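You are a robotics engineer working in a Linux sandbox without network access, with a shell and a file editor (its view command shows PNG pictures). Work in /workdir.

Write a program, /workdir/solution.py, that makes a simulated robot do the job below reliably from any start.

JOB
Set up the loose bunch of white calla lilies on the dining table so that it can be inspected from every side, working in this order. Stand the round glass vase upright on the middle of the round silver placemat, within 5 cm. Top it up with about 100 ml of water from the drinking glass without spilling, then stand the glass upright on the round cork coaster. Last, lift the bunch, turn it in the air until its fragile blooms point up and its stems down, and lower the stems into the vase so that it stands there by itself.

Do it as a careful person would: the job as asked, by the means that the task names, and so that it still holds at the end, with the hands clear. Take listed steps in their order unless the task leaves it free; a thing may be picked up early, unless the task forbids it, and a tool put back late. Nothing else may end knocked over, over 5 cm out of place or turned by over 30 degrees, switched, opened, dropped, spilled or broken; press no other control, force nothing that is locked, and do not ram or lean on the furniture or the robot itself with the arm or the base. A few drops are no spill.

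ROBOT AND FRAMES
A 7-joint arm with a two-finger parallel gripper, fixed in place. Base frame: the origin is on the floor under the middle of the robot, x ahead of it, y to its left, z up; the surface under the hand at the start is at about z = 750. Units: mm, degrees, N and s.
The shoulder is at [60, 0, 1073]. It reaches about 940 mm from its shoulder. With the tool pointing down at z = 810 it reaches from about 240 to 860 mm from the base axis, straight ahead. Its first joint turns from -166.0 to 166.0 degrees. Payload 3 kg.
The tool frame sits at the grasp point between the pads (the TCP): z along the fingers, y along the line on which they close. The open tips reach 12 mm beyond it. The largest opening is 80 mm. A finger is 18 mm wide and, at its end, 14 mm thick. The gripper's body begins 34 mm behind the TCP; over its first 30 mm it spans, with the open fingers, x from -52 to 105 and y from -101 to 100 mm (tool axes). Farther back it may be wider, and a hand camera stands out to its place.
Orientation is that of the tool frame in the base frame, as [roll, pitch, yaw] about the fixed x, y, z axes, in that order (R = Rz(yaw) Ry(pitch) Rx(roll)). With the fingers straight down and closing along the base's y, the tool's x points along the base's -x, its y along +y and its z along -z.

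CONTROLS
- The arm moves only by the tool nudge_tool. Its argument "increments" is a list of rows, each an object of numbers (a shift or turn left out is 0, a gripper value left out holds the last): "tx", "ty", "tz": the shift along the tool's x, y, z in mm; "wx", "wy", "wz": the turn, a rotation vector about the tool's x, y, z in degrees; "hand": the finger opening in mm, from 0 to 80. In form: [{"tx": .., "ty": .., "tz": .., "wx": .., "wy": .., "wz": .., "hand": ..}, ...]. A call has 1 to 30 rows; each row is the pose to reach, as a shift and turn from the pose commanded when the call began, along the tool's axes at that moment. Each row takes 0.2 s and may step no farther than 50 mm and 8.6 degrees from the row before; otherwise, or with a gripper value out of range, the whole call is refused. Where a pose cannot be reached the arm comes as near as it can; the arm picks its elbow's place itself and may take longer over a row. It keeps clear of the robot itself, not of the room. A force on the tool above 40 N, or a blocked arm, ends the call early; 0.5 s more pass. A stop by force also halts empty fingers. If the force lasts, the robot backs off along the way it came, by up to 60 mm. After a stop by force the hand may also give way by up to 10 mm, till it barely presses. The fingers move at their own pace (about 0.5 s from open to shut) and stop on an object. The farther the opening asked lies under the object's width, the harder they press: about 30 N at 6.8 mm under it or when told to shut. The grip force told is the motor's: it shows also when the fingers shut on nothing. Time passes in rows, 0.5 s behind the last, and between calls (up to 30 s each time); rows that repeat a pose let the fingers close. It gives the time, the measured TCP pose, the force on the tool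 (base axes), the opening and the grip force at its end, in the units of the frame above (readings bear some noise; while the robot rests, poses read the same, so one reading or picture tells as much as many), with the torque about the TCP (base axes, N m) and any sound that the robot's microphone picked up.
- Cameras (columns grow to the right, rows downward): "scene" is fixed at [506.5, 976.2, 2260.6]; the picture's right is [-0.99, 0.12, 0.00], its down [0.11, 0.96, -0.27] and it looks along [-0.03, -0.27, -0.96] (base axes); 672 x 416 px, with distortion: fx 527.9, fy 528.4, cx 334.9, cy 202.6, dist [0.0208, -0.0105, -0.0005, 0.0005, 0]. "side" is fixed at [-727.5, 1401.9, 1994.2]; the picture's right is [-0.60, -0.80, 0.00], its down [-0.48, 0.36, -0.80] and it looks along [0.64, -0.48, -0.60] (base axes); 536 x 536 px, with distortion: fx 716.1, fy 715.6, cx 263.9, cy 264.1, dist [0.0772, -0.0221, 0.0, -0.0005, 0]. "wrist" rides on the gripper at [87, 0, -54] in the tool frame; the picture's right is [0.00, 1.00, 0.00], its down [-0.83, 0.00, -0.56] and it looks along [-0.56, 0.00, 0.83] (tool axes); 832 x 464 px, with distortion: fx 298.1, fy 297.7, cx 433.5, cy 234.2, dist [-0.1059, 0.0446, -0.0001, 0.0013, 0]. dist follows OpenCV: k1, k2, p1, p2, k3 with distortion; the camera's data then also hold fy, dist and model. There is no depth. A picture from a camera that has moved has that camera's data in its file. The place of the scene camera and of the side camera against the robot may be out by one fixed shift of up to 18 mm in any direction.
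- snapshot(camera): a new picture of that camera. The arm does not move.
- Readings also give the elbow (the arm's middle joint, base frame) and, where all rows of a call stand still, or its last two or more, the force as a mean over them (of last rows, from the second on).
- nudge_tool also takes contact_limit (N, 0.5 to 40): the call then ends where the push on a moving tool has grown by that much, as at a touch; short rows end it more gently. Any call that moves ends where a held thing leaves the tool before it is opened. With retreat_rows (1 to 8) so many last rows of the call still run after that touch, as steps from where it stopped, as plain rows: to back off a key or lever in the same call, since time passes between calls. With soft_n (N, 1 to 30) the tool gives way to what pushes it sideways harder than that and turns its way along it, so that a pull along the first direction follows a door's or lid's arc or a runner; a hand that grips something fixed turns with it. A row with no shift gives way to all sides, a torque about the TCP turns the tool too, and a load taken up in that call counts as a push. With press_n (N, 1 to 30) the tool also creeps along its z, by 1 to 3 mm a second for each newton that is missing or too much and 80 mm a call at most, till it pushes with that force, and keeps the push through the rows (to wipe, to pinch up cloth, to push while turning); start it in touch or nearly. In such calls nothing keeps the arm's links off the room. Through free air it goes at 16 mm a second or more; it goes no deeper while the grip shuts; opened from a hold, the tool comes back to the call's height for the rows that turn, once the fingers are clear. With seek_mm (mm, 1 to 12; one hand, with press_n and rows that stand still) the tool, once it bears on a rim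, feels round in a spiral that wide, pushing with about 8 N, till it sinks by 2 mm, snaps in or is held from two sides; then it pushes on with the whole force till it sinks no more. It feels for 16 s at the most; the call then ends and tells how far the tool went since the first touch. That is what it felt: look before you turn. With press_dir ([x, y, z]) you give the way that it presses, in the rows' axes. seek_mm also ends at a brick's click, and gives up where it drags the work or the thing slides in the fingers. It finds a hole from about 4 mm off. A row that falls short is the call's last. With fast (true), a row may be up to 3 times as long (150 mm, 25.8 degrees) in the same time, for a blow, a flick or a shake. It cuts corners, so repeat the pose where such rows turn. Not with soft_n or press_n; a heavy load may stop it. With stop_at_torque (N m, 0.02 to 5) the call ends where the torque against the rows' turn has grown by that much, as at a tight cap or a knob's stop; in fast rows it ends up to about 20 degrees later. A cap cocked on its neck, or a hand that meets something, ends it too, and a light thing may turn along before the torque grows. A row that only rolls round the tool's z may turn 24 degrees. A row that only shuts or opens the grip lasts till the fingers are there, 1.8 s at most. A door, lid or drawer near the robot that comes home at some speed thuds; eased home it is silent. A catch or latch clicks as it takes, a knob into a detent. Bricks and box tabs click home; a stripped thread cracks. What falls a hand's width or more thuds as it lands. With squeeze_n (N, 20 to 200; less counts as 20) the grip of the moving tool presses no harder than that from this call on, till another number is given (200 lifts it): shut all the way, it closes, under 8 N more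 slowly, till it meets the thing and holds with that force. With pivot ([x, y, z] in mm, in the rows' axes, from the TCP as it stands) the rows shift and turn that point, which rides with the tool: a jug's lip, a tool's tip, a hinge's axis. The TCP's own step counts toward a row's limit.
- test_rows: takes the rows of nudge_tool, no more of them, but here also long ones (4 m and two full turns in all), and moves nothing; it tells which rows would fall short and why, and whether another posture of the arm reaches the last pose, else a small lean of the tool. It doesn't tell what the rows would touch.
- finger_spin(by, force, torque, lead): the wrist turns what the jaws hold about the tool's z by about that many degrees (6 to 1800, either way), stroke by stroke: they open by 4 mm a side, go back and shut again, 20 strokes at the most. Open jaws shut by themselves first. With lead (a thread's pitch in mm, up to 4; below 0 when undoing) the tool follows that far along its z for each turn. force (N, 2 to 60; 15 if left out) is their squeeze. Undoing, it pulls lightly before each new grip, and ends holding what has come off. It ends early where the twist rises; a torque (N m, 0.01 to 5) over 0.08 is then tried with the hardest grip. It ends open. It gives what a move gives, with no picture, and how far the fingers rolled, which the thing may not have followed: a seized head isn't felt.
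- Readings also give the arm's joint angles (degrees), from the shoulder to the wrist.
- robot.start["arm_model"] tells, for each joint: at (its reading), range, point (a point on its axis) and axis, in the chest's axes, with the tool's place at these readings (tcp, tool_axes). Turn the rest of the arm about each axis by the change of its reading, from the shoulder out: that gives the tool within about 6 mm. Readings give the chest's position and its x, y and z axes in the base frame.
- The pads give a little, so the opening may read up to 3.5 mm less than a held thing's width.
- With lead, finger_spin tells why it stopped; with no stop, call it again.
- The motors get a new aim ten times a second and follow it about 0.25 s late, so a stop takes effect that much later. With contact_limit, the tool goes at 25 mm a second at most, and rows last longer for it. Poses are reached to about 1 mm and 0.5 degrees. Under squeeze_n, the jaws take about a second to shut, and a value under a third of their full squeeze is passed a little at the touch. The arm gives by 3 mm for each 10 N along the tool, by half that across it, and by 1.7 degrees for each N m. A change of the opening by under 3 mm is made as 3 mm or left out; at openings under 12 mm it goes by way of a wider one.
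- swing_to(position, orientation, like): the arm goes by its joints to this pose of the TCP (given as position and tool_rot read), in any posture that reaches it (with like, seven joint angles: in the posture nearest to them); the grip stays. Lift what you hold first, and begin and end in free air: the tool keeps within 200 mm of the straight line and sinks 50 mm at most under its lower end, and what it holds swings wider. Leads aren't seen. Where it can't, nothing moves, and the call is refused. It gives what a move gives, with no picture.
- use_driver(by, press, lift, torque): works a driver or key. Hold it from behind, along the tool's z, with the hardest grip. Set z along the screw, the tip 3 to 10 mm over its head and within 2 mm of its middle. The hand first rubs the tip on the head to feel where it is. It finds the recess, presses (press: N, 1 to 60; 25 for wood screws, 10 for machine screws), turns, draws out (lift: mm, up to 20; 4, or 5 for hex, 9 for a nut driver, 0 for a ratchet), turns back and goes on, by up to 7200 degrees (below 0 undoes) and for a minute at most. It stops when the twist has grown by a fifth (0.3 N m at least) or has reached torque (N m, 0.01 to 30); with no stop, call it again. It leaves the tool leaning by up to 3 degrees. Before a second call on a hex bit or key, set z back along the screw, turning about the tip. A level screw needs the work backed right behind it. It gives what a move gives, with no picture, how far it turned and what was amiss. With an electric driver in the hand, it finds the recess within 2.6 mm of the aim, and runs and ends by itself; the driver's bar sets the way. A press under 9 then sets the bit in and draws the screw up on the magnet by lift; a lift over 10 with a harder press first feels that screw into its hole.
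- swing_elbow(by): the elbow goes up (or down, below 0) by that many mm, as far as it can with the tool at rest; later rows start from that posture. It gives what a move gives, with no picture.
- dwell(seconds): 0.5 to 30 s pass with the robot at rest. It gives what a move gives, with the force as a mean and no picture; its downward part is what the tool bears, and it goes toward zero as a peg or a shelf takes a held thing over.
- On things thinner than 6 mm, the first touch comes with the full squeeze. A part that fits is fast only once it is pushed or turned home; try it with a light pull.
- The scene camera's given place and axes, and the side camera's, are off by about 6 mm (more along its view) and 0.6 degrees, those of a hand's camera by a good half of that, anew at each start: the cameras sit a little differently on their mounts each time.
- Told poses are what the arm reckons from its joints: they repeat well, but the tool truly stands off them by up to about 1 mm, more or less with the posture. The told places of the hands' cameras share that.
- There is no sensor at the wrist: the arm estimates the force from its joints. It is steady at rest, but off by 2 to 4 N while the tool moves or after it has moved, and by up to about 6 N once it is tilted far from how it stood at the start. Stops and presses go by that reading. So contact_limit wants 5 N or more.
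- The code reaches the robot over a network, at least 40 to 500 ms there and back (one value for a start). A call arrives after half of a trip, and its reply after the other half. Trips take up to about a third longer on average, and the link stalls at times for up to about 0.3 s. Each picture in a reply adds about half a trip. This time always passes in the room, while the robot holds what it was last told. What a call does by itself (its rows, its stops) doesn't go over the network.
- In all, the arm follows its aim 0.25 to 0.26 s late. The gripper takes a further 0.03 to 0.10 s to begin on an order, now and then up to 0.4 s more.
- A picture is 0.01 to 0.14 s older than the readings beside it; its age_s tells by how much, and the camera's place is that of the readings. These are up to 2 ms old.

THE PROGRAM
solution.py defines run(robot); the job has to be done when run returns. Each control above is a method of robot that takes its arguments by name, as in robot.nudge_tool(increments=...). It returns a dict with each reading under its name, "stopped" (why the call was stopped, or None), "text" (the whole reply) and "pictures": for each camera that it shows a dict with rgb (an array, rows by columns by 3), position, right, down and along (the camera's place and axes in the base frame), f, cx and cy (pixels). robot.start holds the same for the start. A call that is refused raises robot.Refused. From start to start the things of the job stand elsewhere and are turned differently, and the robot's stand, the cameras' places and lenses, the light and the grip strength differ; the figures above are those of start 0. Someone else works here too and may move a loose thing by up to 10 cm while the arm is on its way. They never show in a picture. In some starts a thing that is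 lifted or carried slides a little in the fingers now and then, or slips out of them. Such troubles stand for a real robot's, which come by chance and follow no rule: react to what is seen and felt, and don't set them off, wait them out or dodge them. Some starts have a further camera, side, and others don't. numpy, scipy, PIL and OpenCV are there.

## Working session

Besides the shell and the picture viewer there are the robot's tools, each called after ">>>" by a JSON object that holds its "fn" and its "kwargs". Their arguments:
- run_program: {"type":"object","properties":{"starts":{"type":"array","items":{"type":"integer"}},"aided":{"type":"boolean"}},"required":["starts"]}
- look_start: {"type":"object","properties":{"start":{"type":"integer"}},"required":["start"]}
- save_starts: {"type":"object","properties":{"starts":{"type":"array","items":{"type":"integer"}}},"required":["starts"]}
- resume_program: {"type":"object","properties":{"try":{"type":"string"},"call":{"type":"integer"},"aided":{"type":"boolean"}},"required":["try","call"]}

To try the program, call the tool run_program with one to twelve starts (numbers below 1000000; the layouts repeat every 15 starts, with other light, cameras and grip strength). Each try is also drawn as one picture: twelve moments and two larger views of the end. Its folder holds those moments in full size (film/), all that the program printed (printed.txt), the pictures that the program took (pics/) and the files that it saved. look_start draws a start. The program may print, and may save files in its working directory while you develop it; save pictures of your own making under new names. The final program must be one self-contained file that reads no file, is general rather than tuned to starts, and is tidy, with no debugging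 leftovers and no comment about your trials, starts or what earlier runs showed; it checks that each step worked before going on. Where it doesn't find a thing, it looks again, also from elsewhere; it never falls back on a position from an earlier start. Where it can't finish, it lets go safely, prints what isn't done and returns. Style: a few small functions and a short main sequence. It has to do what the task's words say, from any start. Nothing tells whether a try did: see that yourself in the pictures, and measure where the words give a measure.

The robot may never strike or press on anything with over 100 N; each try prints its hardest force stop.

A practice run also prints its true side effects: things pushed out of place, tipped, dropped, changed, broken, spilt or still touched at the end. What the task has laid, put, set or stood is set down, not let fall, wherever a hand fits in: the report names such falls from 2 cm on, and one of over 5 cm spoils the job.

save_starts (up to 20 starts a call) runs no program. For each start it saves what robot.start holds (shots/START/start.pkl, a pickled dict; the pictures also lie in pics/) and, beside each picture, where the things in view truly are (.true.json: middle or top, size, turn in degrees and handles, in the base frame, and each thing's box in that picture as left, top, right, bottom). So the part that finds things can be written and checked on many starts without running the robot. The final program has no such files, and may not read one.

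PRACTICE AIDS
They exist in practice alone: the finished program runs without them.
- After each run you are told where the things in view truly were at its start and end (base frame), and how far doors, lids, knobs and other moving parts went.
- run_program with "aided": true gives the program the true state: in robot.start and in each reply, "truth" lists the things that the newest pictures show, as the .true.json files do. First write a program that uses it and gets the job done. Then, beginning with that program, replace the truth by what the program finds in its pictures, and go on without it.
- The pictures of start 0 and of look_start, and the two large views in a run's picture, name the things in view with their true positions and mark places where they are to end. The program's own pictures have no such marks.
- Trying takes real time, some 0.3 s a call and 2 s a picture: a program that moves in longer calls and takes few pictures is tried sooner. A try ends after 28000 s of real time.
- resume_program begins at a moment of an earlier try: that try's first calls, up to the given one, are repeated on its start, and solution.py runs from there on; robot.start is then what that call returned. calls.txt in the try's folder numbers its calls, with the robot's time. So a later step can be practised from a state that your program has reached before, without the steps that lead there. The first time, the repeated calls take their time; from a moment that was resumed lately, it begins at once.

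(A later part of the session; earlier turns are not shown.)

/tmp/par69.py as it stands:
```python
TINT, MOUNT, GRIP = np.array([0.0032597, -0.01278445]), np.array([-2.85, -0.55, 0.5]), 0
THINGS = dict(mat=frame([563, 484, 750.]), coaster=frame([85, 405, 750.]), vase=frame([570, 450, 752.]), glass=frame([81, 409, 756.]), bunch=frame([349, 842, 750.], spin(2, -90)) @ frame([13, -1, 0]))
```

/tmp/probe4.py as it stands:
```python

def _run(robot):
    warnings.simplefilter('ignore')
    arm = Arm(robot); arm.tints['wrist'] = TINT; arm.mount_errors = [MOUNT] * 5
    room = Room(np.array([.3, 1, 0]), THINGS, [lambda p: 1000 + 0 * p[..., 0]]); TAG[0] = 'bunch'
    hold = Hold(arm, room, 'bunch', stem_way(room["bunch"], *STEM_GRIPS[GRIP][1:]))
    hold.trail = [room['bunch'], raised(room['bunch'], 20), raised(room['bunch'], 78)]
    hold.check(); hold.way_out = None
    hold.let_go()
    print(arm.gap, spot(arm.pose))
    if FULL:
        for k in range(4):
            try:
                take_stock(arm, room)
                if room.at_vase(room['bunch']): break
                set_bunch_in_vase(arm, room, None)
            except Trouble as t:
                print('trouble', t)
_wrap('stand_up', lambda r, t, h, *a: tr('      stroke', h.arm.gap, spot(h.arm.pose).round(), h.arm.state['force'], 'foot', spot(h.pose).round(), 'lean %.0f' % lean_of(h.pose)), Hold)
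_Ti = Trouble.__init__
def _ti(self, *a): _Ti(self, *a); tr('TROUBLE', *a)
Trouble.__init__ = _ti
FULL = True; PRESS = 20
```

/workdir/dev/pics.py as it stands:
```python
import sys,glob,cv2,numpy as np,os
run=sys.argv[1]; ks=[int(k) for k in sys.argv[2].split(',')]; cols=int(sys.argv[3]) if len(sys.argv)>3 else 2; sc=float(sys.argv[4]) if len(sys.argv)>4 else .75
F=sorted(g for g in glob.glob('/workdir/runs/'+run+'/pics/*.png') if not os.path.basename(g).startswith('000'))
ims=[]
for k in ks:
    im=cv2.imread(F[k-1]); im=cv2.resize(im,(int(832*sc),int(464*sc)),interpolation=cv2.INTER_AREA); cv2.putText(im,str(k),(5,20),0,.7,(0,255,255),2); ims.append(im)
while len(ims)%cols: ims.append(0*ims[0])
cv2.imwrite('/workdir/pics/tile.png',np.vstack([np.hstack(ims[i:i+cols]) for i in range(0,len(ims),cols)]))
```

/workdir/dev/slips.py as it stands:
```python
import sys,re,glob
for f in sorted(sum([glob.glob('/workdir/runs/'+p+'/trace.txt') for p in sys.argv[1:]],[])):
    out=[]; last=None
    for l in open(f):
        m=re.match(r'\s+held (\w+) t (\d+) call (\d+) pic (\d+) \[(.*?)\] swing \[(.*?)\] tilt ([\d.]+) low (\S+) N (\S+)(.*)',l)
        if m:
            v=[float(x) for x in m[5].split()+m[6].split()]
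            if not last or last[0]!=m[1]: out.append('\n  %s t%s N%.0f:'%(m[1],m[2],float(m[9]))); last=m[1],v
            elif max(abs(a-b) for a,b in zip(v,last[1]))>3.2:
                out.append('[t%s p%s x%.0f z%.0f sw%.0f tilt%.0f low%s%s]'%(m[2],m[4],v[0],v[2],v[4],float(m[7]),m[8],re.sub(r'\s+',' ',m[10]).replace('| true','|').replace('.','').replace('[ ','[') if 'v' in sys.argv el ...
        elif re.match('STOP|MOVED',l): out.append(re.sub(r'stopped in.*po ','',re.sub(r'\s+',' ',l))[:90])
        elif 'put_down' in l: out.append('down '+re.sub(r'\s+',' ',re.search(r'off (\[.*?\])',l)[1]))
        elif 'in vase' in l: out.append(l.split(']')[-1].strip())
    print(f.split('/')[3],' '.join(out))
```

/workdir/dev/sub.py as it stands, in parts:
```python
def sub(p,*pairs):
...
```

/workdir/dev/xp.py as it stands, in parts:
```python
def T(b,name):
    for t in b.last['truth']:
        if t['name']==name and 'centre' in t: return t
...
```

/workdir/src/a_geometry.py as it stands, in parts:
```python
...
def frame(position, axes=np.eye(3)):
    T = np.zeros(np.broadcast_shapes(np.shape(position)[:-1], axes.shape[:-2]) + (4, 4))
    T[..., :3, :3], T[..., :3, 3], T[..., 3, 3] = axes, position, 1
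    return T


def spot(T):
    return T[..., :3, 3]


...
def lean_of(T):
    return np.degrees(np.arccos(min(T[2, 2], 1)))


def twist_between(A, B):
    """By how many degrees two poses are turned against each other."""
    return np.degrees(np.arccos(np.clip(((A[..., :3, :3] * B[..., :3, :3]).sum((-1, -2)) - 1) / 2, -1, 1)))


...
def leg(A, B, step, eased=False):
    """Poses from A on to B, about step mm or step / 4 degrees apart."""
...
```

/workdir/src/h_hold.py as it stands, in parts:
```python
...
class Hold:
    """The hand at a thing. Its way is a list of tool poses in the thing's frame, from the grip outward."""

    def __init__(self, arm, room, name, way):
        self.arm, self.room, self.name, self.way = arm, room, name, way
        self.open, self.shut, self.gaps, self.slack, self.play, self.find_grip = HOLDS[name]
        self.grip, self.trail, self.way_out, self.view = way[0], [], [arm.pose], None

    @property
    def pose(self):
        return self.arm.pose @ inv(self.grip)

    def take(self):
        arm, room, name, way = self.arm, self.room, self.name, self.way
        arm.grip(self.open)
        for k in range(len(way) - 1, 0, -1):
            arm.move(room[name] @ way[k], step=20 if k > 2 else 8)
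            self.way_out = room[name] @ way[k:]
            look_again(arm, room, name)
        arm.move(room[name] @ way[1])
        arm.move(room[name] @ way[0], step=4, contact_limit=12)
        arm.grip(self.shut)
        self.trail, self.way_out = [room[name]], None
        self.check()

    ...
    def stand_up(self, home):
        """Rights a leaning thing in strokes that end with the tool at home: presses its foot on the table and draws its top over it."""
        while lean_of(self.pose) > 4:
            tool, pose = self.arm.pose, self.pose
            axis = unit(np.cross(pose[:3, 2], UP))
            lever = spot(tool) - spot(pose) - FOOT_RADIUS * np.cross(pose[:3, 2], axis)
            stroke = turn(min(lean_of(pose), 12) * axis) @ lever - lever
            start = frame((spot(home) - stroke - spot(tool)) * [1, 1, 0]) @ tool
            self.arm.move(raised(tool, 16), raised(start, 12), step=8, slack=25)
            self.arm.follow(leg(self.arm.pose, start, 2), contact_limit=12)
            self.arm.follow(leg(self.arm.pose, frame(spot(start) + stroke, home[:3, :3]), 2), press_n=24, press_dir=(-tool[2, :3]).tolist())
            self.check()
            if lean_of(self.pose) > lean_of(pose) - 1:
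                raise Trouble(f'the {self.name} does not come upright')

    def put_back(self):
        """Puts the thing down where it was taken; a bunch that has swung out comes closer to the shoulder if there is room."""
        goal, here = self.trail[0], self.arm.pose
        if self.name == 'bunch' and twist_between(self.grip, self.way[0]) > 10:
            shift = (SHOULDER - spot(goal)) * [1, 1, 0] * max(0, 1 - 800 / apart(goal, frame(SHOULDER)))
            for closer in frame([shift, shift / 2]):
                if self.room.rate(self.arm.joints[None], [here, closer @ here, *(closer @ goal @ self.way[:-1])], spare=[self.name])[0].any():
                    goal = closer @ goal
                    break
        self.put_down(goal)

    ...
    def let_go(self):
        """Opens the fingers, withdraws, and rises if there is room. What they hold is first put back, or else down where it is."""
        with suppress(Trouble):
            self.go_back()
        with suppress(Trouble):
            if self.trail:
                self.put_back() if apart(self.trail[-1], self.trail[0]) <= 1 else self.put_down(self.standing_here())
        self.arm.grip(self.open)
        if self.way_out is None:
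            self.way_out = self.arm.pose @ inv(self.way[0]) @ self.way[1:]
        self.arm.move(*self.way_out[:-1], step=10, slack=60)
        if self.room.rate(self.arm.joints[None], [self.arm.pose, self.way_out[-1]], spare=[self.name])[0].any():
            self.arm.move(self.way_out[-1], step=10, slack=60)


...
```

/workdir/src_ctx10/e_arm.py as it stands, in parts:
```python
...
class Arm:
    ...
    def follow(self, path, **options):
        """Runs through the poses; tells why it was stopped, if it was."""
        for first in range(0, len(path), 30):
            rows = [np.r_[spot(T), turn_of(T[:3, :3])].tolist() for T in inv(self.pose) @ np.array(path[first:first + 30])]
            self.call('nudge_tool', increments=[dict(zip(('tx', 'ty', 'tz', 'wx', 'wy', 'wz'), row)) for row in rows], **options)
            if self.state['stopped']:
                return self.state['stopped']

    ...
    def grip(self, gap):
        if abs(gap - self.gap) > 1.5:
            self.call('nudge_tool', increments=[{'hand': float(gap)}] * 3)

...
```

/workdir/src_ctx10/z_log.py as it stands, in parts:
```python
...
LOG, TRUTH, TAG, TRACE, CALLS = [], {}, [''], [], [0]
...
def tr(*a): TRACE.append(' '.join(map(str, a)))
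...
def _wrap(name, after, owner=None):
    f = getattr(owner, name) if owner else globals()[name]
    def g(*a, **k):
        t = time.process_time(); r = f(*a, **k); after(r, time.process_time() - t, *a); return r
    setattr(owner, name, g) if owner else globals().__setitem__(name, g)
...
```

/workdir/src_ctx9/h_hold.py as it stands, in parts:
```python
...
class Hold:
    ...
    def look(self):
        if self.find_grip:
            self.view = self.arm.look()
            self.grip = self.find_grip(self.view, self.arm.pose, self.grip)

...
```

```bash
cd /workdir; ls runs | grep -E "^04[3-9]|^05[0-3]" | tr '\n' ' '; for r in runs/04[6-9]_start{22,49} runs/05[0-3]_start{22,49} runs/043_start22 runs/045_start49; do [ -d $r ] || continue; echo == $r; cat $r/printed.txt | head -5; grep -h "held bunch\|travel" $r/trace.txt | awk '{ if ($1=="travel") printf "\n PICK "; else { s=$0; sub(/.*swing/,"",s); sub(/N .*/,"",s); gsub(/  +/," ",s); sub(/\[.*\]/,"",s); printf "%s;", s } }' | cut -c1-600; echo; done
```

```text
043_start22 043_start27 043_start29 043_start31 043_start32 043_start35 043_start43 043_start44 044_start22 045_start45 045_start46 045_start47 045_start48 045_start49 045_start50 045_start51 045_start52 045_start53 045_start54 045_start55 045_start57 046_start49 047_start49 048_start22 049_start22 050_start22 051_start22 052_start22 053_start22 == runs/048_start22
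Traceback (most recent call last):

== runs/049_start22
STOP bunch 453.1 the held thing left the tool; the commanded pose is now the measured one [ 492.  525. 1065.] [7.0, -7.1, 6.0]
MOVED vase [ 1. -5.  0.] in bunch t 453.1 tcp [ 492.  525. 1065.] from [512.0, 449.0, 806.0] yaw -118.0 -119.0 pic 7
Traceback (most recent call last):

== runs/046_start49
lean 29 27 foot [305. 821. 766.] grip [ 46.  42. 130.] F [-2.2, 1.9, 10.3] 10.5 33.4
lean 18 16 foot [304. 817. 759.] grip [ 46.  42. 130.] F [-3.9, 0.4, 9.0] 10.3 33.0
lean 7 5 foot [304. 815. 751.] grip [ 46.  42. 130.] F [-2.4, -1.8, 9.7] 10.3 33.3
lean 2 1 foot [308. 814. 746.] grip [ 46.  42. 130.] F [-4.0, 0.9, 12.0] 10.2 33.4
MOVED vase [ 13. -16.   0.] in bunch t 308.8 tcp [371. 744. 862.] from [516.0, 448.0, 806.0] yaw -119.0 -118.0 pic 7
  tilt 38.2 low 45 ;  tilt 37.9 low 45 ;  tilt 37.7 low 45 ;  tilt 29.2 low 16 ;  tilt 17.9 low 9 ;  tilt 6.7 low 1 ;  tilt 2.4 low -4 ;

== runs/047_start49
water [] slip {'bunch': '0mm 9°'} pics 37
  tilt 41.4 low 65 ;  tilt 41.4 low 65 ;  tilt 37.9 low 43 ;  tilt 38.8 low 45 ;  tilt 28.9 low 16 ;  tilt 17.9 low 9 ;  tilt 6.7 low 2 ;  tilt 2.3 low -3 ;  tilt 3.8 low -1 ;
 PICK   tilt 1.0 low -1 ;  tilt 0.7 low 21 ;  tilt 3.6 low 76 ;  tilt 2.5 low 141 ;  tilt 2.4 low 140 ;  tilt 2.7 low 141 ;  tilt 2.6 low 141 ;  tilt 1.3 low 143 ;  tilt 3.0 low 142 ;  tilt 2.8 low 112 ;  tilt 2.4 low 79 ;  tilt 1.5 low 47 ;

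== runs/050_start22
STOP bunch 434.8 stopped in row 15: the held thing left the tool; the commanded pose is now the measured on [248. 879. 912.] [0.6, 0.6, -3.8]
STOP bunch 461.7 stopped in row 16: the arm was blocked (hand on something outside); the commanded pose is  [317. 760. 882.] [0.2, 1.2, -6.6]
MOVED vase [4. 0. 0.] in bunch t 461.7 tcp [317. 760. 882.] from [512.0, 449.0, 806.0] yaw -118.0 -118.0 pic 8
MOVED mat [ 4. -1.  0.] in bunch t 461.7 tcp [317. 760. 882.] from [516.0, 484.0, 751.0] yaw -90.0 -90.0 pic 8
STOP bunch 464.6 stopped in row 3: the arm was blocked (hand on something outside); the commanded pose is n [318. 762. 882.] [-0.7, -2.3, -2.9]
  tilt 58.7 low 76 ;  tilt 58.7 low 76 ;  tilt 51.7 low 43 ;  tilt 51.7 low 48 ;

== runs/051_start22
STOP bunch 433.1 stopped in row 12: the held thing left the tool; the commanded pose is now the measured on [241. 881. 916.] [0.3, 0.0, -3.7]
STOP bunch 473.4 stopped in row 16: the force on the tool passed its limit at 41 N (the readings are from a [281. 769. 890.] [1.2, 1.4, -4.9]
25.5 [282.1 769.2 891. ]
Traceback (most recent call last):

== runs/052_start22
27.4 [[  0.42   0.85  -0.31 273.7 ]
 [ -0.12   0.39   0.91 784.9 ]
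 [  0.9   -0.35   0.26 890.3 ]
 [  0.     0.     0.     1.  ]] [ 42.4  66.1  32.8  80.  116.2  61.2  36.9] {'name': 'calla lily bunch', 'centre': [224.0, 827.0, 882.0], 'size': [415.0, 293.0, 311.0], 'yaw': -96.0, 'tilt': 41, 'foot_top_z': [628.0, 1135.0]} [-3.0, 3.7, 8.3]
balls low [389. 361. 332. 300. 330. 359. 341. 300. 259. 262. 240. 217. 190. 116.

== runs/053_start22
STOP bunch 444.5 stopped in row 12: the held thing left the tool; the commanded pose is now the measured on [274. 840. 901.] [0.0, -0.3, -4.4]
Traceback (most recent call last):

== runs/043_start22
STOP bunch 445.9 stopped in row 5: the held thing left the tool; the commanded pose is now the measured one [274. 826. 904.] [-0.6, -1.0, -4.1]
Trying again: the hand fell short.
Trying again: the bunch is no longer where it was.
Trying again: the bunch is not to be seen standing anywhere.
Trying again: the bunch is no longer where it was.

 PICK 
 PICK 
 PICK   tilt 2.0 low -2 ;  tilt 0.7 low 22 ;  tilt 58.1 low 74 ;  tilt 53.7 low 47 ;  tilt 53.9 low 53 ;  tilt 38.5 low 18 ;  tilt 29.2 low 12 ;
 PICK 
 PICK 
 PICK 
 PICK 
 PICK 
 PICK 

== runs/045_start49
Trying again: the bunch has slipped in the fingers.
Trying again: there is no clear way.
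Trying again: there is no clear way.
Trying again: there is no clear way.
Trying again: there is no clear way.

 PICK 
 PICK 
 PICK   tilt 1.4 low -1 ;  tilt 0.7 low 22 ;  tilt 41.8 low 66 ;  tilt 38.4 low 43 ;  tilt 38.3 low 45 ;  tilt 37.5 low 20 ;  tilt 37.8 low 21 ;  tilt 37.3 low 20 ;  tilt 32.9 low 18 ;  tilt 24.6 low 13 ;  tilt 17.4 low 7 ;  tilt 7.5 low 1 ;  tilt 2.7 low -3 ;
 PICK 
```

```bash
cd /workdir; python3 dev/pics.py 058_start69 3,4,5,15,16,17 3 0.6; python3 dev/slips.py '04[0-5]*' 2>/dev/null | grep -B2 "\[t" | grep -v "vase t\|^--" | cut -c1-260
```

```text
043_start22 
  glass t163 N28: [t187 p35 x-3 z59 sw-4 tilt1 low29] [t203 p40 x-3 z67 sw-6 tilt0 low23] [t235 p49 x-4 z67 sw-3 tilt48 low110] down [ 0.6 0.7 -0.6] 
  bunch t410 N28: [t417 p88 x45 z138 sw-54 tilt58 low74] STOP bunch 433.5 [242. 887. 911.] [2.1, -0.6, -4.3]  [t438 p91 x44 z139 sw-40 tilt38 low18] [t443 p92 x44 z139 sw-29 tilt29 low12] STOP bunch 445.9 stopped in row 5: the held thing left the tool; the com
  glass t117 N40: down [ 0.5 0.2 -0.8] 
  bunch t292 N40: [t307 p79 x-14 z122 sw1 tilt5 low136] down [-0.3 -0. 0.1] lean 2
043_start29 
  glass t103 N38: [t144 p40 x-9 z56 sw4 tilt45 low107] [t184 p51 x-9 z54 sw0 tilt4 low31] down [ 0.3 0.2 -1.1] 
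043_start35 
  glass t133 N40: [t224 p47 x-6 z52 sw0 tilt1 low33] down [ 0.4 -0.1 -0.5] 
043_start44 
  glass t109 N35: [t111 p23 x-7 z75 sw0 tilt0 low9] down [-0.1 0.7 -0.4] [t162 p31 x-5 z57 sw0 tilt0 low-0] [t202 p45 x-8 z58 sw-0 tilt72 low135] down [ 0.1 -0.1 -0.4] 
  bunch t317 N36: down [2.7 1.4 0. ] lean 0
044_start22 
  bunch t444 N28: STOP bunch 459.4 [251. 884. 922.] [0.4, 0.4, -2.2]  STOP bunch 462.3 stopped in row 9: the force on the tool changed by as much as was asked;  [t466 p4 x44 z143 sw-43 tilt38 low23] [t472 p5 x44 z143 sw-33 tilt28 low15] [t477 p6 x44 z143 sw-21
045_start46 
  glass t118 N38: [t148 p33 x-4 z58 sw-3 tilt3 low29] [t171 p40 x-6 z58 sw1 tilt46 low106] [t247 p61 x-4 z54 sw-1 tilt2 low34] [t250 p62 x-12 z52 sw4 tilt5 low33] down [-0. 0.1 -2.9] 
  bunch t314 N38: [t328 p77 x47 z122 sw-6 tilt4 low135] down [2.5 4.5 2.3] lean 1
045_start49 
  glass t108 N33: [t220 p64 x-7 z56 sw-4 tilt4 low31] down [ 0.5 0.1 -1.1] 
  bunch t270 N33: [t275 p76 x46 z130 sw-45 tilt42 low66] STOP bunch 286.5 [299. 874. 908.] [-3.2, 0.4, 3.6]  [t303 p82 x46 z131 sw-41 tilt33 low18] [t307 p83 x46 z131 sw-32 tilt25 low13] [t312 p84 x46 z131 sw-25 tilt17 low7] [t316 p85 x46 z131 sw-15 tilt8 low1
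045_start50 
  glass t104 N40: [t114 p27 x-7 z87 sw2 tilt1 low0] STOP glass 120.8 stopped in row 4: the force on the tool changed by as much as was asked;  STOP glass 122.1 stopped in row 3: the force on the tool changed by as much as was asked;  [t173 p37 x-6 z57 sw1 tilt
  bunch t384 N40: [t401 p106 x47 z122 sw-6 tilt4 low134] down [ 3.1 -1.1 2.3] lean 0
045_start51 
  glass t131 N28: [t181 p38 x-10 z58 sw-1 tilt50 low110] down [-0.1 -0.1 -1.6] 
045_start52 
  glass t117 N39: [t125 p26 x-9 z84 sw1 tilt0 low1] down [-0.3 0.8 -0.3] [t187 p35 x-5 z57 sw0 tilt0 low-1] [t190 p36 x-4 z82 sw-0 tilt0 low3] down [ 0.7 -0.5 -0.5] [t241 p44 x-4 z56 sw0 tilt0 low-1] [t341 p75 x-5 z56 sw4 tilt0 low29] [t375 p89 x-6 z53 sw0 til
  bunch t438 N39: [t441 p103 x47 z125 sw-11 tilt9 low8] [t451 p106 x46 z126 sw-16 tilt11 low139] STOP bunch 488.3 [336. 810. 891.] [2.4, -0.6, 2.3]  [t492 p116 x46 z126 sw-9 tilt2 low1] down [5.5 7.5 2.4] 
  bunch t602 N38: [t606 p134 x46 z130 sw12 tilt10 low5] down [ 3.8 12.2 1.7] [t670 p145 x47 z124 sw-2 tilt3 low1] down [ 0.6 -0.6 0.6] lean 2
  glass t104 N40: down [ 0.1 -0.1 -0.5] 
  bunch t266 N40: [t282 p78 x47 z122 sw-6 tilt4 low134] down [1.7 2.9 1.1] lean 0
  glass t125 N35: down [-0.1 -0.1 -0.6] 
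  bunch t303 N35: [t309 p71 x-16 z126 sw4 tilt1 low78] down [-0.7 -4.1 -0. ] [t390 p89 x-16 z126 sw-0 tilt0 low-3] [t399 p92 x-16 z126 sw22 tilt19 low127] STOP bunch 411.5 [400. 272. 890.] [4.5, -0.2, 0.4]  [t420 p96 x-16 z126 sw4 tilt5 low-1] [t425 p97 x-16 z
```

View /workdir/pics/tile.png

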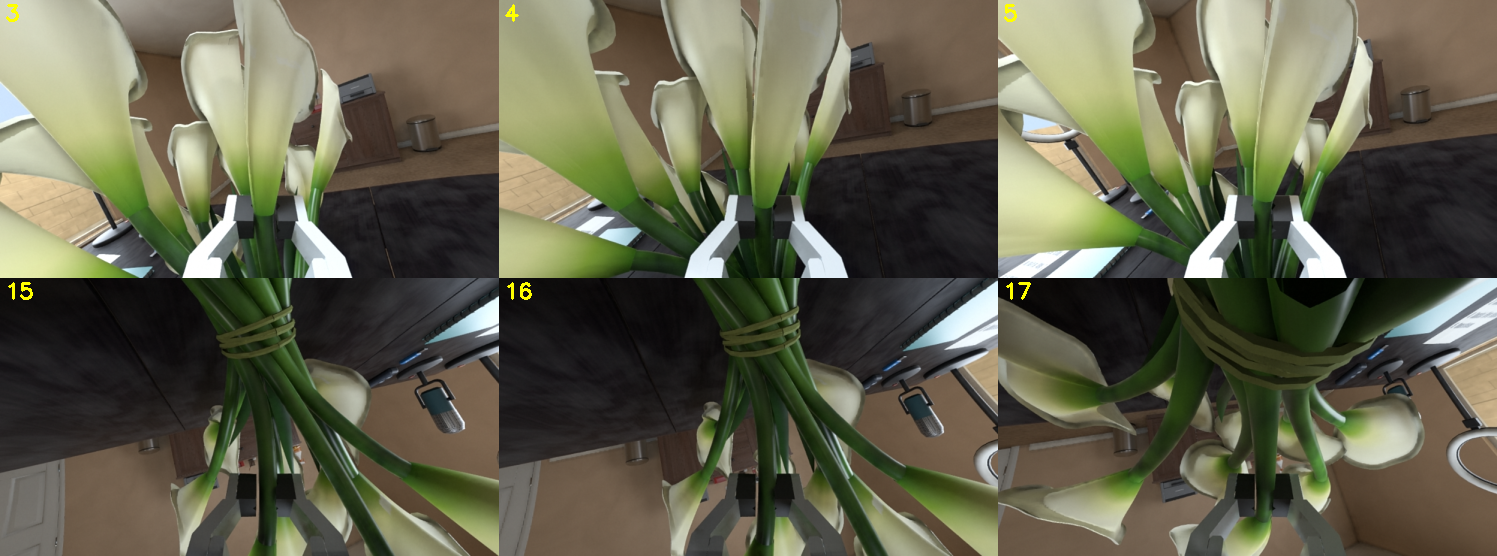

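```bash
cd /workdir; cat > /tmp/each.py <<'E'
def _fo(r, t, arm, *a):
    if arm.gap < 20:
        arm.look(); T = TRUTH['bunch']
        tr('        after', spot(arm.pose).round(), 'F', arm.state['force'], 'M', arm.state['moment'], 'gap', arm.gap, 'true', T['tilt'], T['centre'], T['yaw'], 'pic', len(LOG))
_wrap('follow', _fo, Arm)
FULL = False
E
sed -i 's/press_n=24/press_n=PRESS(lean_of(pose))/' src/h_hold.py; echo "PRESS = lambda lean: 22 if lean > 38 else 14" >> /tmp/each.py; sh build.sh src/z_log.py /tmp/probe4.py /tmp/par69.py /tmp/each.py
```

```text
(no output)
```

>>> {"fn": "resume_program", "kwargs": {"try": "055_start69", "call": 220, "aided": true}}

```text
start 69: the program ran to its end; ended at 498 s after 60 calls; force stops 0; side effects: none; picture: runs/059_start69/film.png
truly, at the start (base frame, mm): glass vase middle [260.0, 500.0, 805.0], turned -90.0 degrees; round placemat middle [566.0, 484.0, 751.0], turned -90.0 degrees; drinking glass middle [259.0, 362.0, 805.0], turned -43.0 degrees; cork coaster middle [84.0, 404.0, 753.0], turned -136.0 degrees; calla lily bunch middle [349.0, 842.0, 903.0], turned -90.0 degrees; glass vase top [260.0, 500.0, 757.0], turned -90.0 degrees
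truly, at the end (base frame, mm): glass vase middle [572.0, 450.0, 806.0], turned -116.0 degrees; round placemat middle [566.0, 484.0, 751.0], turned -90.0 degrees; drinking glass middle [83.0, 407.0, 811.0], turned -45.0 degrees; cork coaster middle [84.0, 404.0, 753.0], turned -136.0 degrees; calla lily bunch middle [314.0, 768.0, 903.0], turned -83.0 degrees; glass vase top [572.0, 450.0, 759.0], turned -116.0 degrees
truly, parts that move: laptop lid turns from 0 (shut) to 105 (open) degrees: 101.6 at the start, 101.6 to 101.6 on the way, 101.6 at the end; escape key slides from 0 (shut) to 2 (open) mm: -0 at the start, -0 to -0 on the way, -0 at the end; dim key slides from 0 (shut) to 2 (open) mm: -0 at the start, -0 to -0 on the way, -0 at the end; bright key slides from 0 (shut) to 2 (open) mm: -0 at the start, -0 to -0 on the way, -0 at the end; grave key slides from 0 (shut) to 2 (open) mm: -0 at the start, -0 to -0 on the way, -0 at the end; mute key slides from 0 (shut) to 2 (open) mm: -0 at the start, -0 to -0 on the way, -0 at the end; 1 key slides from 0 (shut) to 2 (open) mm: -0 at the start, -0 to -0 on the way, -0 at the end; 2 key slides from 0 (shut) to 2 (open) mm: -0 at the start, -0 to -0 on the way, -0 at the end
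26.5 [ 366.   497.6 1119.8]
water [] slip {'bunch': '9mm 5°'} pics 31
```

```bash
cd /workdir; grep -v "^   locate\|^   refine" runs/059_start69/trace.txt | cut -c1-190
```

```text
   held bunch t 398 call 1 pic 1 [ 45.2  43.7 134.3] swing [ -7. -56.  -6.] tilt 55.0 low 77 N 20.8 | true 54 -136.0 err [ 1. -1.  0.]
        after [366. 710. 965.] F [1.1, 1.7, -3.0] M [0.06, -0.23, 0.25] gap 12.1 true 44 [320.0, 757.0, 928.0] -91.0 pic 2
   held bunch t 402 call 4 pic 3 [ 45.2  43.7 134.3] swing [ -9.3 -56.1  -5.9] tilt 45.8 low 80 N 20.9 | true 44 -106.0 err [ 0. -2.  0.]
        after [366. 711. 939.] F [1.8, 0.1, -1.3] M [-0.03, -0.44, 0.19] gap 12.1 true 44 [319.0, 757.0, 902.0] -90.0 pic 4
   held bunch t 406 call 7 pic 5 [ 45.   43.9 135.2] swing [ -9.3 -56.1  -5.9] tilt 45.6 low 53 N 20.4 | true 44 -132.0 err [-0. -2. -1.]
STOP bunch 412.5 stopped in row 21: the force on the tool changed by as much as was asked; the commanded po [366. 712. 909.] [0.6, -1.0, 1.7]
        after [366. 712. 909.] F [0.6, -1.0, 1.7] M [-0.13, -0.2, 0.12] gap 12.1 true 45 [320.0, 758.0, 871.0] -90.0 pic 6
        after [367. 711. 924.] F [-0.3, 0.6, -2.9] M [0.07, -0.33, 0.06] gap 12.1 true 44 [320.0, 757.0, 887.0] -90.0 pic 7
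        after [346. 737. 921.] F [1.4, -0.2, -2.8] M [-0.09, -0.45, 0.33] gap 12.1 true 44 [299.0, 783.0, 883.0] -90.0 pic 8
        after [345. 736. 910.] F [1.5, 0.7, -2.8] M [0.06, -0.41, 0.34] gap 12.1 true 45 [298.0, 782.0, 872.0] -90.0 pic 9
        after [362. 712. 909.] F [2.5, 6.2, 17.3] M [0.58, -0.27, 0.33] gap 10.9 true 35 [313.0, 765.0, 885.0] -86.0 pic 10
   held bunch t 426 call 18 pic 11 [ 45.   43.9 135.2] swing [ -5.2 -37.6   2.4] tilt 35.5 low 17 N 21.3 | true 35 -133.0 err [-1. -4. -1.]
        after [362. 708. 912.] F [1.9, 0.8, -2.7] M [0.13, -0.37, 0.4] gap 10.5 true 36 [311.0, 760.0, 887.0] -85.0 pic 12
        after [349. 738. 920.] F [0.1, 0.3, -4.2] M [0.22, -0.29, 0.06] gap 10.5 true 35 [298.0, 791.0, 897.0] -84.0 pic 13
        after [350. 739. 909.] F [1.1, 0.1, -1.9] M [-0.01, -0.34, 0.22] gap 10.5 true 35 [299.0, 791.0, 885.0] -85.0 pic 14
        after [364. 710. 904.] F [3.6, 2.6, 9.4] M [0.36, -0.37, 0.08] gap 9.4 true 24 [311.0, 767.0, 896.0] -83.0 pic 15
   held bunch t 439 call 27 pic 16 [ 46.4  44.2 129.9] swing [ -1.1 -27.6   1.6] tilt 25.0 low 12 N 21.5 | true 24 -95.0 err [-0. -2. -0.]
        after [362. 709. 913.] F [0.8, 0.8, -3.3] M [0.15, -0.28, 0.13] gap 9.4 true 27 [308.0, 763.0, 901.0] -82.0 pic 17
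        after [348. 737. 917.] F [0.7, -0.6, -3.2] M [-0.01, -0.39, 0.17] gap 9.4 true 27 [296.0, 792.0, 906.0] -82.0 pic 18
        after [349. 737. 905.] F [0.2, 0.6, 0.5] M [0.05, -0.28, 0.16] gap 9.4 true 27 [296.0, 792.0, 894.0] -82.0 pic 19
        after [363. 709. 897.] F [1.6, -1.6, 10.7] M [0.22, 0.1, 0.0] gap 9.4 true 15 [309.0, 765.0, 902.0] -81.0 pic 20
   held bunch t 456 call 36 pic 21 [ 46.4  44.2 129.9] swing [  2.4 -19.7   2.9] tilt 16.5 low 7 N 20.8 | true 15 -60.0 err [-0. -1. -2.]
        after [362. 708. 907.] F [0.8, 0.7, -3.2] M [0.18, -0.26, 0.19] gap 9.4 true 17 [308.0, 764.0, 910.0] -80.0 pic 22
        after [352. 736. 909.] F [0.6, 1.9, -3.1] M [0.24, -0.28, 0.14] gap 9.4 true 16 [297.0, 792.0, 912.0] -80.0 pic 23
        after [351. 736. 898.] F [0.1, 1.1, 1.0] M [-0.01, -0.23, 0.24] gap 9.4 true 15 [297.0, 792.0, 902.0] -80.0 pic 24
        after [362. 710. 884.] F [0.6, -2.3, 8.9] M [0.25, 0.39, 0.32] gap 9.4 true 4 [310.0, 766.0, 903.0] -82.0 pic 25
   held bunch t 468 call 45 pic 26 [ 46.4  44.2 129.9] swing [ 3.5 -8.7  1.4] tilt 5.4 low -0 N 20.8 | true 4 -20.0 err [ 1. -0. -2.]
        after [362. 709. 894.] F [1.4, 0.0, -3.5] M [0.18, -0.34, 0.18] gap 9.4 true 6 [311.0, 766.0, 911.0] -82.0 pic 27
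        after [357. 721. 897.] F [-0.3, -0.4, -3.0] M [0.12, -0.44, 0.01] gap 9.4 true 5 [306.0, 777.0, 915.0] -82.0 pic 28
        after [358. 720. 885.] F [1.1, 2.2, -1.5] M [0.12, -0.4, 0.35] gap 9.4 true 4 [307.0, 777.0, 904.0] -82.0 pic 29
        after [363. 711. 878.] F [0.9, 0.4, 11.8] M [0.21, 0.16, 0.11] gap 9.4 true 0 [314.0, 768.0, 903.0] -83.0 pic 30
   held bunch t 480 call 54 pic 31 [ 46.4  44.2 129.9] swing [ 2.5 -3.7  1.4] tilt 1.5 low -3 N 20.1 | true 0 -3.0 err [ 2. -0. -3.]
      stroke 9.4 [363. 711. 878.] [0.9, 0.4, 11.8] foot [314. 751. 747.] lean 2
bunch put_down t 479.8 az -90 off [-3.6  1.7 -2.1] [0.9, 0.4, 11.8]
```

```bash
cd /workdir; cat > /tmp/e.py <<'E'
exec(open('/workdir/dev/sub.py').read())
sub('h_hold.py',("            self.arm.follow(leg(self.arm.pose, frame(spot(start) + stroke, home[:3, :3]), 2), press_n=PRESS(lean_of(pose)), press_dir=(-tool[2, :3]).tolist())",
"""            self.arm.follow(leg(self.arm.pose, frame(spot(start) + stroke, home[:3, :3]), 2),
                            press_n=22 if lean_of(pose) > 39 else 14, press_dir=(-tool[2, :3]).tolist())"""))
E
python3 /tmp/e.py; sed -i '/^PRESS/d' /tmp/each.py;  sh build.sh src/z_log.py /tmp/probe4.py /tmp/par22.py /tmp/each.py
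```

```text
(no output)
```

>>> {"fn": "resume_program", "kwargs": {"try": "043_start22", "call": 213, "aided": true}}

```text
start 22: the program ran to its end; ended at 464 s after 23 calls; force stops 0; side effects: lilies is still touched; picture: runs/060_start22/film.png
truly, at the start (base frame, mm): glass vase middle [210.0, 500.0, 805.0], turned -90.0 degrees; round placemat middle [516.0, 484.0, 751.0], turned -90.0 degrees; drinking glass middle [58.0, 333.0, 805.0], turned -18.0 degrees; cork coaster middle [30.0, 477.0, 753.0], turned -11.0 degrees; calla lily bunch middle [299.0, 842.0, 903.0], turned -90.0 degrees; glass vase top [210.0, 500.0, 757.0], turned -90.0 degrees
truly, at the end (base frame, mm): glass vase middle [512.0, 449.0, 806.0], turned -118.0 degrees; round placemat middle [516.0, 484.0, 751.0], turned -90.0 degrees; drinking glass middle [31.0, 478.0, 811.0], turned -25.0 degrees; cork coaster middle [30.0, 477.0, 753.0], turned -11.0 degrees; calla lily bunch middle [345.0, 582.0, 1064.0], turned -116.0 degrees; glass vase top [512.0, 449.0, 759.0], turned -118.0 degrees
truly, parts that move: dial turns from 0 (shut) to 355 (open) degrees: 0 at the start, 0 to 0 on the way, 0 at the end; escape key slides from 0 (shut) to 2 (open) mm: -0 at the start, -0 to -0 on the way, -0 at the end; grave key slides from 0 (shut) to 2 (open) mm: -0 at the start, -0 to -0 on the way, -0 at the end; dim key slides from 0 (shut) to 2 (open) mm: -0 at the start, -0 to -0 on the way, -0 at the end; 1 key slides from 0 (shut) to 2 (open) mm: -0 at the start, -0 to -0 on the way, -0 at the end; tab key slides from 0 (shut) to 2 (open) mm: -0 at the start, -0 to -0 on the way, -0 at the end; bright key slides from 0 (shut) to 2 (open) mm: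 -0 at the start, -0 to -0 on the way, -0 at the end; 2 key slides from 0 (shut) to 2 (open) mm: -0 at the start, -0 to -0 on the way, -0 at the end
STOP bunch 444.6 stopped in row 17: the held thing left the tool; the commanded pose is now the measured on [319. 761. 902.] [-0.3, -0.3, -5.9]
26.6 [ 336.1  538.3 1138.7]
water [] slip {'bunch': '16mm 58°'} pics 10
```

```bash
cd /workdir; grep -v "^   locate\|^   refine" runs/060_start22/trace.txt | cut -c1-190
```

```text
   held bunch t 417 call 1 pic 1 [ 44.8  44.6 136.9] swing [ -4. -53. -26.] tilt 57.8 low 75 N 27.9 | true 57 -148.0 err [-1.  0.  1.]
        after [334. 754. 968.] F [-1.4, 0.9, -6.8] M [0.38, -0.11, -0.02] gap 15.4 true 46 [293.0, 799.0, 925.0] -94.0 pic 2
   held bunch t 421 call 4 pic 3 [ 44.8  44.6 136.9] swing [ -4. -53. -26.] tilt 47.2 low 79 N 28.4 | true 46 -114.0 err [-1. -0.  1.]
        after [333. 754. 943.] F [-0.2, -0.4, -6.6] M [0.25, -0.15, 0.16] gap 15.4 true 47 [293.0, 799.0, 900.0] -94.0 pic 4
   held bunch t 424 call 7 pic 5 [ 44.8  44.6 136.9] swing [ -4.2 -52.  -25.9] tilt 46.5 low 53 N 28.3 | true 47 -139.0 err [-2.  0.  2.]
STOP bunch 431.1 stopped in row 20: the force on the tool changed by as much as was asked; the commanded po [335. 754. 914.] [1.3, -0.3, -2.0]
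        after [335. 754. 914.] F [1.3, -0.3, -2.0] M [0.16, -0.07, 0.29] gap 15.1 true 46 [295.0, 799.0, 871.0] -94.0 pic 6
        after [334. 755. 929.] F [0.1, 1.0, -9.0] M [0.59, -0.02, 0.21] gap 15.1 true 46 [294.0, 800.0, 886.0] -95.0 pic 7
        after [303. 772. 926.] F [1.5, 0.7, -6.3] M [0.41, -0.16, 0.38] gap 15.1 true 46 [263.0, 817.0, 883.0] -95.0 pic 8
        after [302. 773. 914.] F [0.8, 0.1, -7.0] M [0.43, -0.2, 0.27] gap 15.1 true 46 [262.0, 818.0, 871.0] -95.0 pic 9
STOP bunch 444.6 stopped in row 17: the held thing left the tool; the commanded pose is now the measured on [319. 761. 902.] [-0.3, -0.3, -5.9]
        after [319. 761. 902.] F [-0.3, -0.3, -5.9] M [0.44, -0.07, -0.12] gap 0.0 true 47 [286.0, 804.0, 873.0] -100.0 pic 10
TROUBLE the bunch is not in the fingers
```

```bash
cd /workdir; python3 dev/pics.py 060_start22 1,6,9,10 2 0.8; ls runs/060_start22/film; tail -12 runs/060_start22/calls.txt; python3 - <<'E'
import cv2,glob,numpy as np
F=sorted(glob.glob('/workdir/runs/060_start22/film/*')); print(F)
E
```

```text
00_0s.png
01_27s.png
02_45s.png
03_77s.png
04_104s.png
05_133s.png
06_161s.png
07_200s.png
08_259s.png
09_325s.png
10_383s.png
11_464s.png
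225 436.2 s nudge_tool
226 436.7 s snapshot
227 439.4 s nudge_tool
228 439.9 s snapshot
229 444.6 s nudge_tool
230 445.1 s snapshot
231 447.1 s nudge_tool
232 450.2 s nudge_tool
233 452.2 s nudge_tool
234 455.1 s nudge_tool
235 458.1 s nudge_tool
236 463.3 s nudge_tool
['/workdir/runs/060_start22/film/00_0s.png', '/workdir/runs/060_start22/film/01_27s.png', '/workdir/runs/060_start22/film/02_45s.png', '/workdir/runs/060_start22/film/03_77s.png', '/workdir/runs/060_start22/film/04_104s.png', '/workdir/runs/060_start22/film/05_133s.png', '/workdir/runs/060_start22/film/06_161s.png', '/workdir/runs/060_start22/film/07_200s.png', '/workdir/runs/060_start22/film/08_259s.png', '/workdir/runs/060_start22/film/09_325s.png', '/workdir/runs/060_start22/film/10_383s.png', '/workdir/runs/060_start22/film/11_464s.png']
```

View /workdir/pics/tile.png

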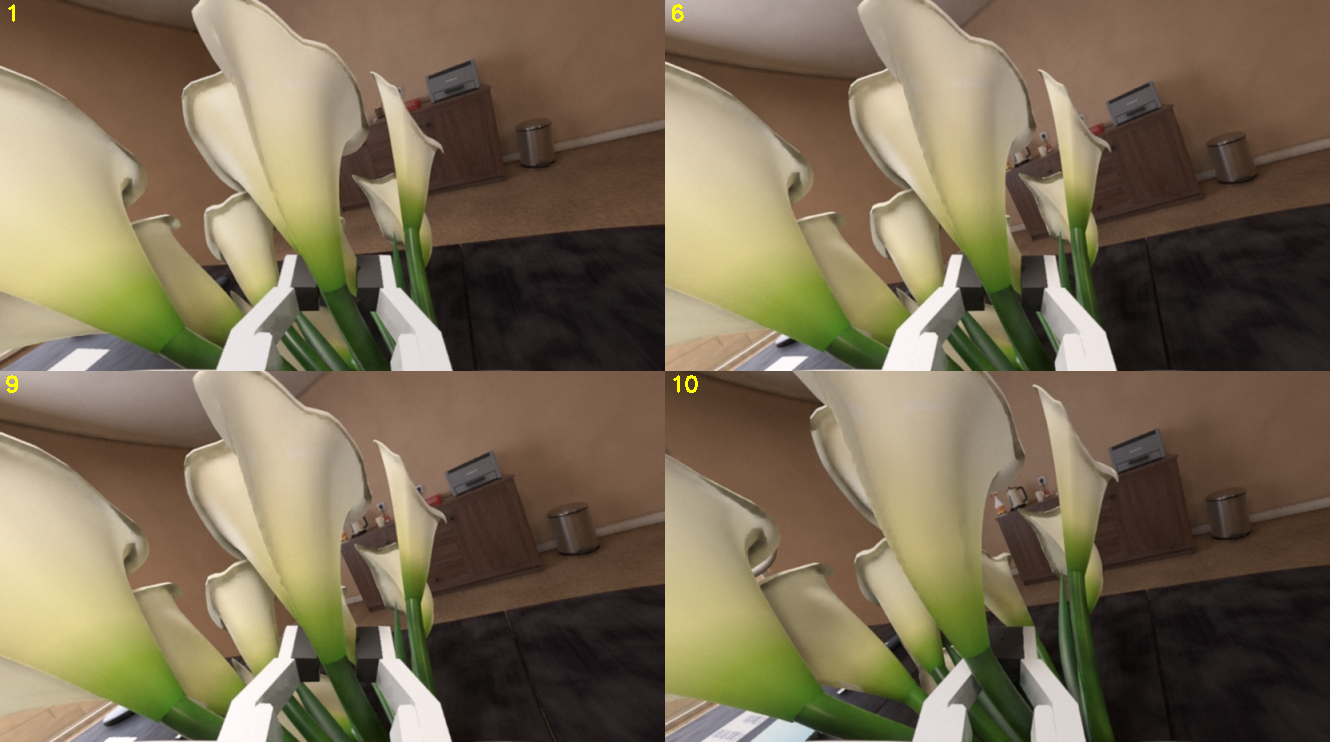

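View /workdir/runs/060_start22/film.png

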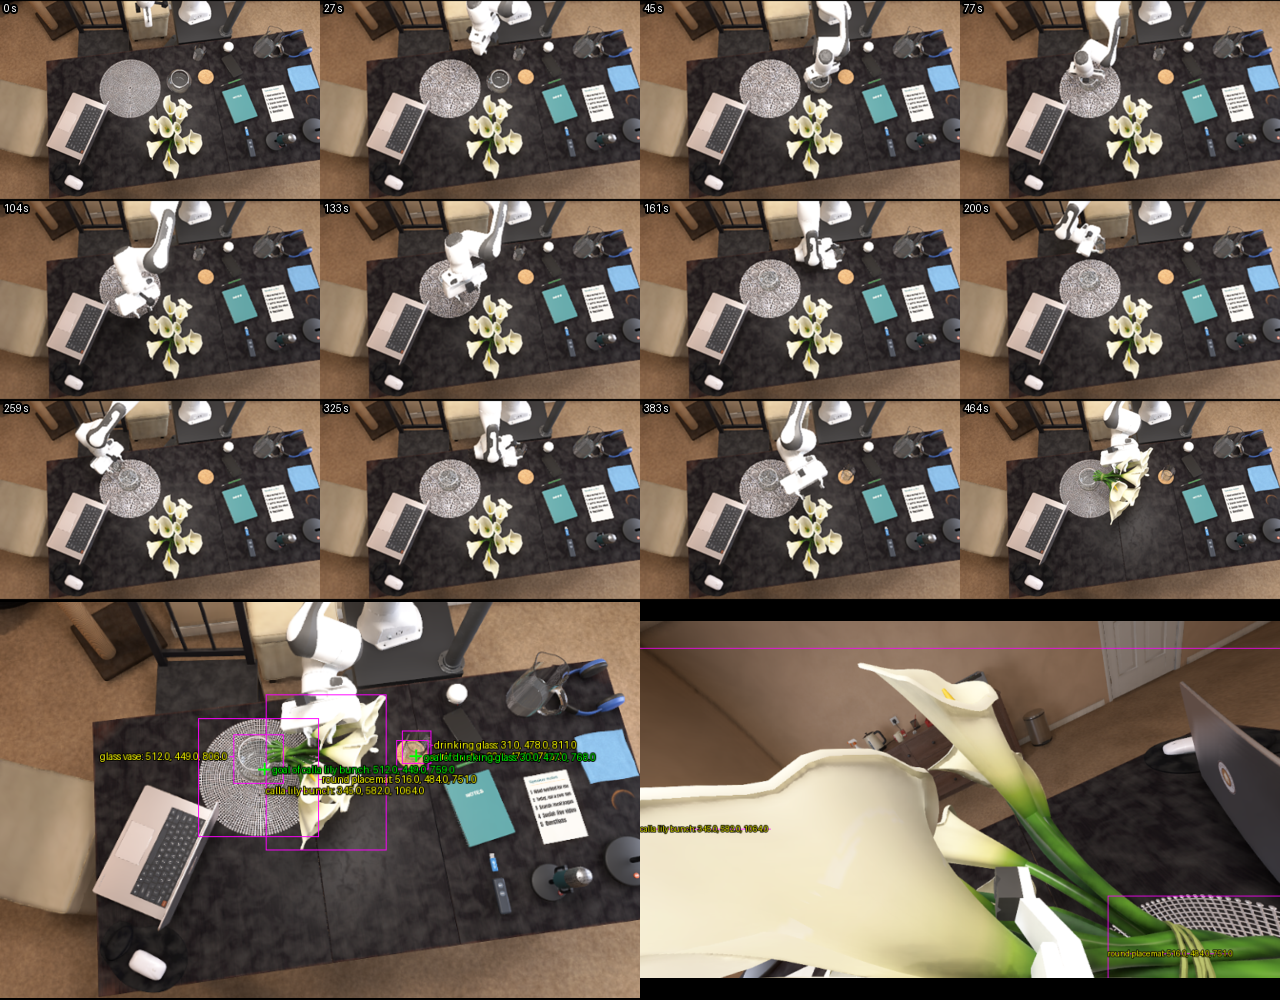

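```bash
cd /workdir; cat > /tmp/e.py <<'E'
exec(open('/workdir/dev/sub.py').read())
sub('h_hold.py',("        self.arm.grip(self.open)\n        if self.way_out is None","        self.arm.grip(self.open if self.swing < 30 else max(self.open, 56))\n        if self.way_out is None"),
("twist_between(self.grip, self.way[0]) > 10","self.swing > 10"),
("    def take(self):",'''    @property
    def swing(self):
        return twist_between(self.grip, self.way[0])

    def take(self):'''))
E
python3 /tmp/e.py; sed -i 's/for k in range(4):/for k in range(2):/' /tmp/probe4.py; sh build.sh src/z_log.py /tmp/probe4.py /tmp/par22.py
```

```text
(no output)
```

>>> {"fn": "resume_program", "kwargs": {"try": "043_start22", "call": 213, "aided": true}}

```text
start 22: the program ran to its end; ended at 597 s after 82 calls; force stops 0; side effects: none; picture: runs/061_start22/film.png
truly, at the start (base frame, mm): glass vase middle [210.0, 500.0, 805.0], turned -90.0 degrees; round placemat middle [516.0, 484.0, 751.0], turned -90.0 degrees; drinking glass middle [58.0, 333.0, 805.0], turned -18.0 degrees; cork coaster middle [30.0, 477.0, 753.0], turned -11.0 degrees; calla lily bunch middle [299.0, 842.0, 903.0], turned -90.0 degrees; glass vase top [210.0, 500.0, 757.0], turned -90.0 degrees
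truly, at the end (base frame, mm): glass vase middle [512.0, 450.0, 806.0], turned -118.0 degrees; round placemat middle [516.0, 484.0, 751.0], turned -90.0 degrees; drinking glass middle [31.0, 478.0, 811.0], turned -25.0 degrees; cork coaster middle [30.0, 477.0, 753.0], turned -11.0 degrees; calla lily bunch middle [512.0, 459.0, 913.0], turned -87.0 degrees
truly, parts that move: laptop lid turns from 0 (shut) to 105 (open) degrees: 101.6 at the start, 101.6 to 101.6 on the way, 101.6 at the end; escape key slides from 0 (shut) to 2 (open) mm: -0 at the start, -0 to -0 on the way, -0 at the end; dim key slides from 0 (shut) to 2 (open) mm: -0 at the start, -0 to -0 on the way, -0 at the end; bright key slides from 0 (shut) to 2 (open) mm: -0 at the start, -0 to -0 on the way, -0 at the end; mute key slides from 0 (shut) to 2 (open) mm: -0 at the start, -0 to -0 on the way, -0 at the end; grave key slides from 0 (shut) to 2 (open) mm: -0 at the start, -0 to -0 on the way, -0 at the end; record key slides from 0 (shut) to 2 (open) mm: -0 at the start, -0 to -0 on the way, -0 at the end; 1 key slides from 0 (shut) to 2 (open) mm: -0 at the start, -0 to -0 on the way, -0 at the end
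STOP bunch 440.1 stopped in row 17: the held thing left the tool; the commanded pose is now the measured on [319. 761. 902.] [-0.2, 0.2, -4.8]
56.3 [ 333.8  537.1 1137.6]
water [] slip {'bunch': '0mm 13°'} pics 26
```

```bash
cd /workdir; grep -v "^   locate\|^   refine" runs/061_start22/trace.txt | cut -c1-190
```

```text
   held bunch t 417 call 1 pic 1 [ 44.5  45.2 138.7] swing [ -4. -53. -25.] tilt 57.3 low 73 N 27.9 | true 57 -148.0 err [-1. -1.  0.]
   held bunch t 421 call 3 pic 2 [ 44.5  45.2 138.7] swing [ -4.3 -54.  -26. ] tilt 48.2 low 79 N 28.4 | true 47 -114.0 err [-0. -2. -1.]
   held bunch t 423 call 5 pic 3 [ 44.5  45.2 138.7] swing [ -4. -53. -25.] tilt 46.8 low 54 N 28.3 | true 47 -137.0 err [-2. -2. -1.]
STOP bunch 429.5 stopped in row 21: the force on the tool changed by as much as was asked; the commanded po [336. 755. 914.] [-0.2, -2.1, -3.4]
STOP bunch 440.1 stopped in row 17: the held thing left the tool; the commanded pose is now the measured on [319. 761. 902.] [-0.2, 0.2, -4.8]
TROUBLE the bunch is not in the fingers
survey t 462.6 pic 5 ma -4,-1 co -0,0 va -0,-0 gl -2,1 cpu 1
survey t 471.6 pic 7 bu 118,1 -4° cpu 7
travel t 490.8 best 8.4 az -95 grip [ 47.  40. 123.] [  73.   -8.   -8.  134.  107.   17. -155.]
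  again pic 8 bu 118,1 -4°
  again pic 9 bu 118,4 -4°
  again pic 10 bu 118,4 -4°
  again pic 11 bu 118,8 -1°
  again pic 12 bu 118,7 -1°
   held bunch t 515 call 46 pic 13 [ 47.   40.5 123. ] swing [-2.  2.  1.] tilt 52.4 low 19 N 27.9 | true 53 -113.0 err [-0.  1. -1.]
  best_of 8.0 cpu 1
   held bunch t 519 call 48 pic 14 [ 47.   40.5 123. ] swing [-7.9  5.1 -2.1] tilt 55.5 low 36 N 28.4 | true 56 -87.0 err [-1.  1. -0.]
   held bunch t 522 call 50 pic 15 [ 47.   40.5 123. ] swing [-9.8  6.2 -4.1] tilt 55.5 low 99 N 28.2 | true 56 -24.0 err [-1.  1.  0.]
   held bunch t 526 call 52 pic 16 [ 47.   40.5 123. ] swing [-9.8  5.3 -5.2] tilt 55.7 low 160 N 28.0 | true 55 36.0 err [-1.  1. -0.]
   held bunch t 531 call 54 pic 17 [ 47.   40.5 123. ] swing [-9.8  5.2 -4.2] tilt 37.1 low 154 N 27.9 | true 38 57.0 err [-1.  1.  2.]
   held bunch t 536 call 56 pic 18 [ 47.   40.5 123. ] swing [-9.8  5.2 -4.2] tilt 20.0 low 147 N 27.6 | true 21 84.0 err [-0.  2.  1.]
   held bunch t 541 call 58 pic 19 [ 47.   40.5 123. ] swing [-9.9  6.1 -3.1] tilt 2.3 low 143 N 28.1 | true 5 119.0 err [-0.  1.  1.]
   held bunch t 544 call 60 pic 20 [ 47.   40.5 123. ] swing [-10.8   6.2  -4.1] tilt 3.4 low 113 N 28.3 | true 5 90.0 err [-1.  0.  1.]
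   held bunch t 548 call 62 pic 21 [ 47.   40.5 123. ] swing [-9.9  6.1 -3.1] tilt 2.4 low 81 N 27.4 | true 5 58.0 err [-0.  1.  1.]
   held bunch t 551 call 64 pic 22 [ 47.   40.5 123. ] swing [-11.9   4.   -2.4] tilt 1.6 low 49 N 27.6 | true 5 23.0 err [-1. -1.  4.]
bunch put_down t 559.1 az -93 off [6.8 4.1 3.9] [0.9, -3.1, 6.2]
in vase True [519. 441. 759.] lean 4
swing off [-21.  -0.  21.  -0.  -0.   0.   0.]
survey t 596.3 pic 26 ma -5,-0 co 1,-0 gl 0,1 cpu 1
```

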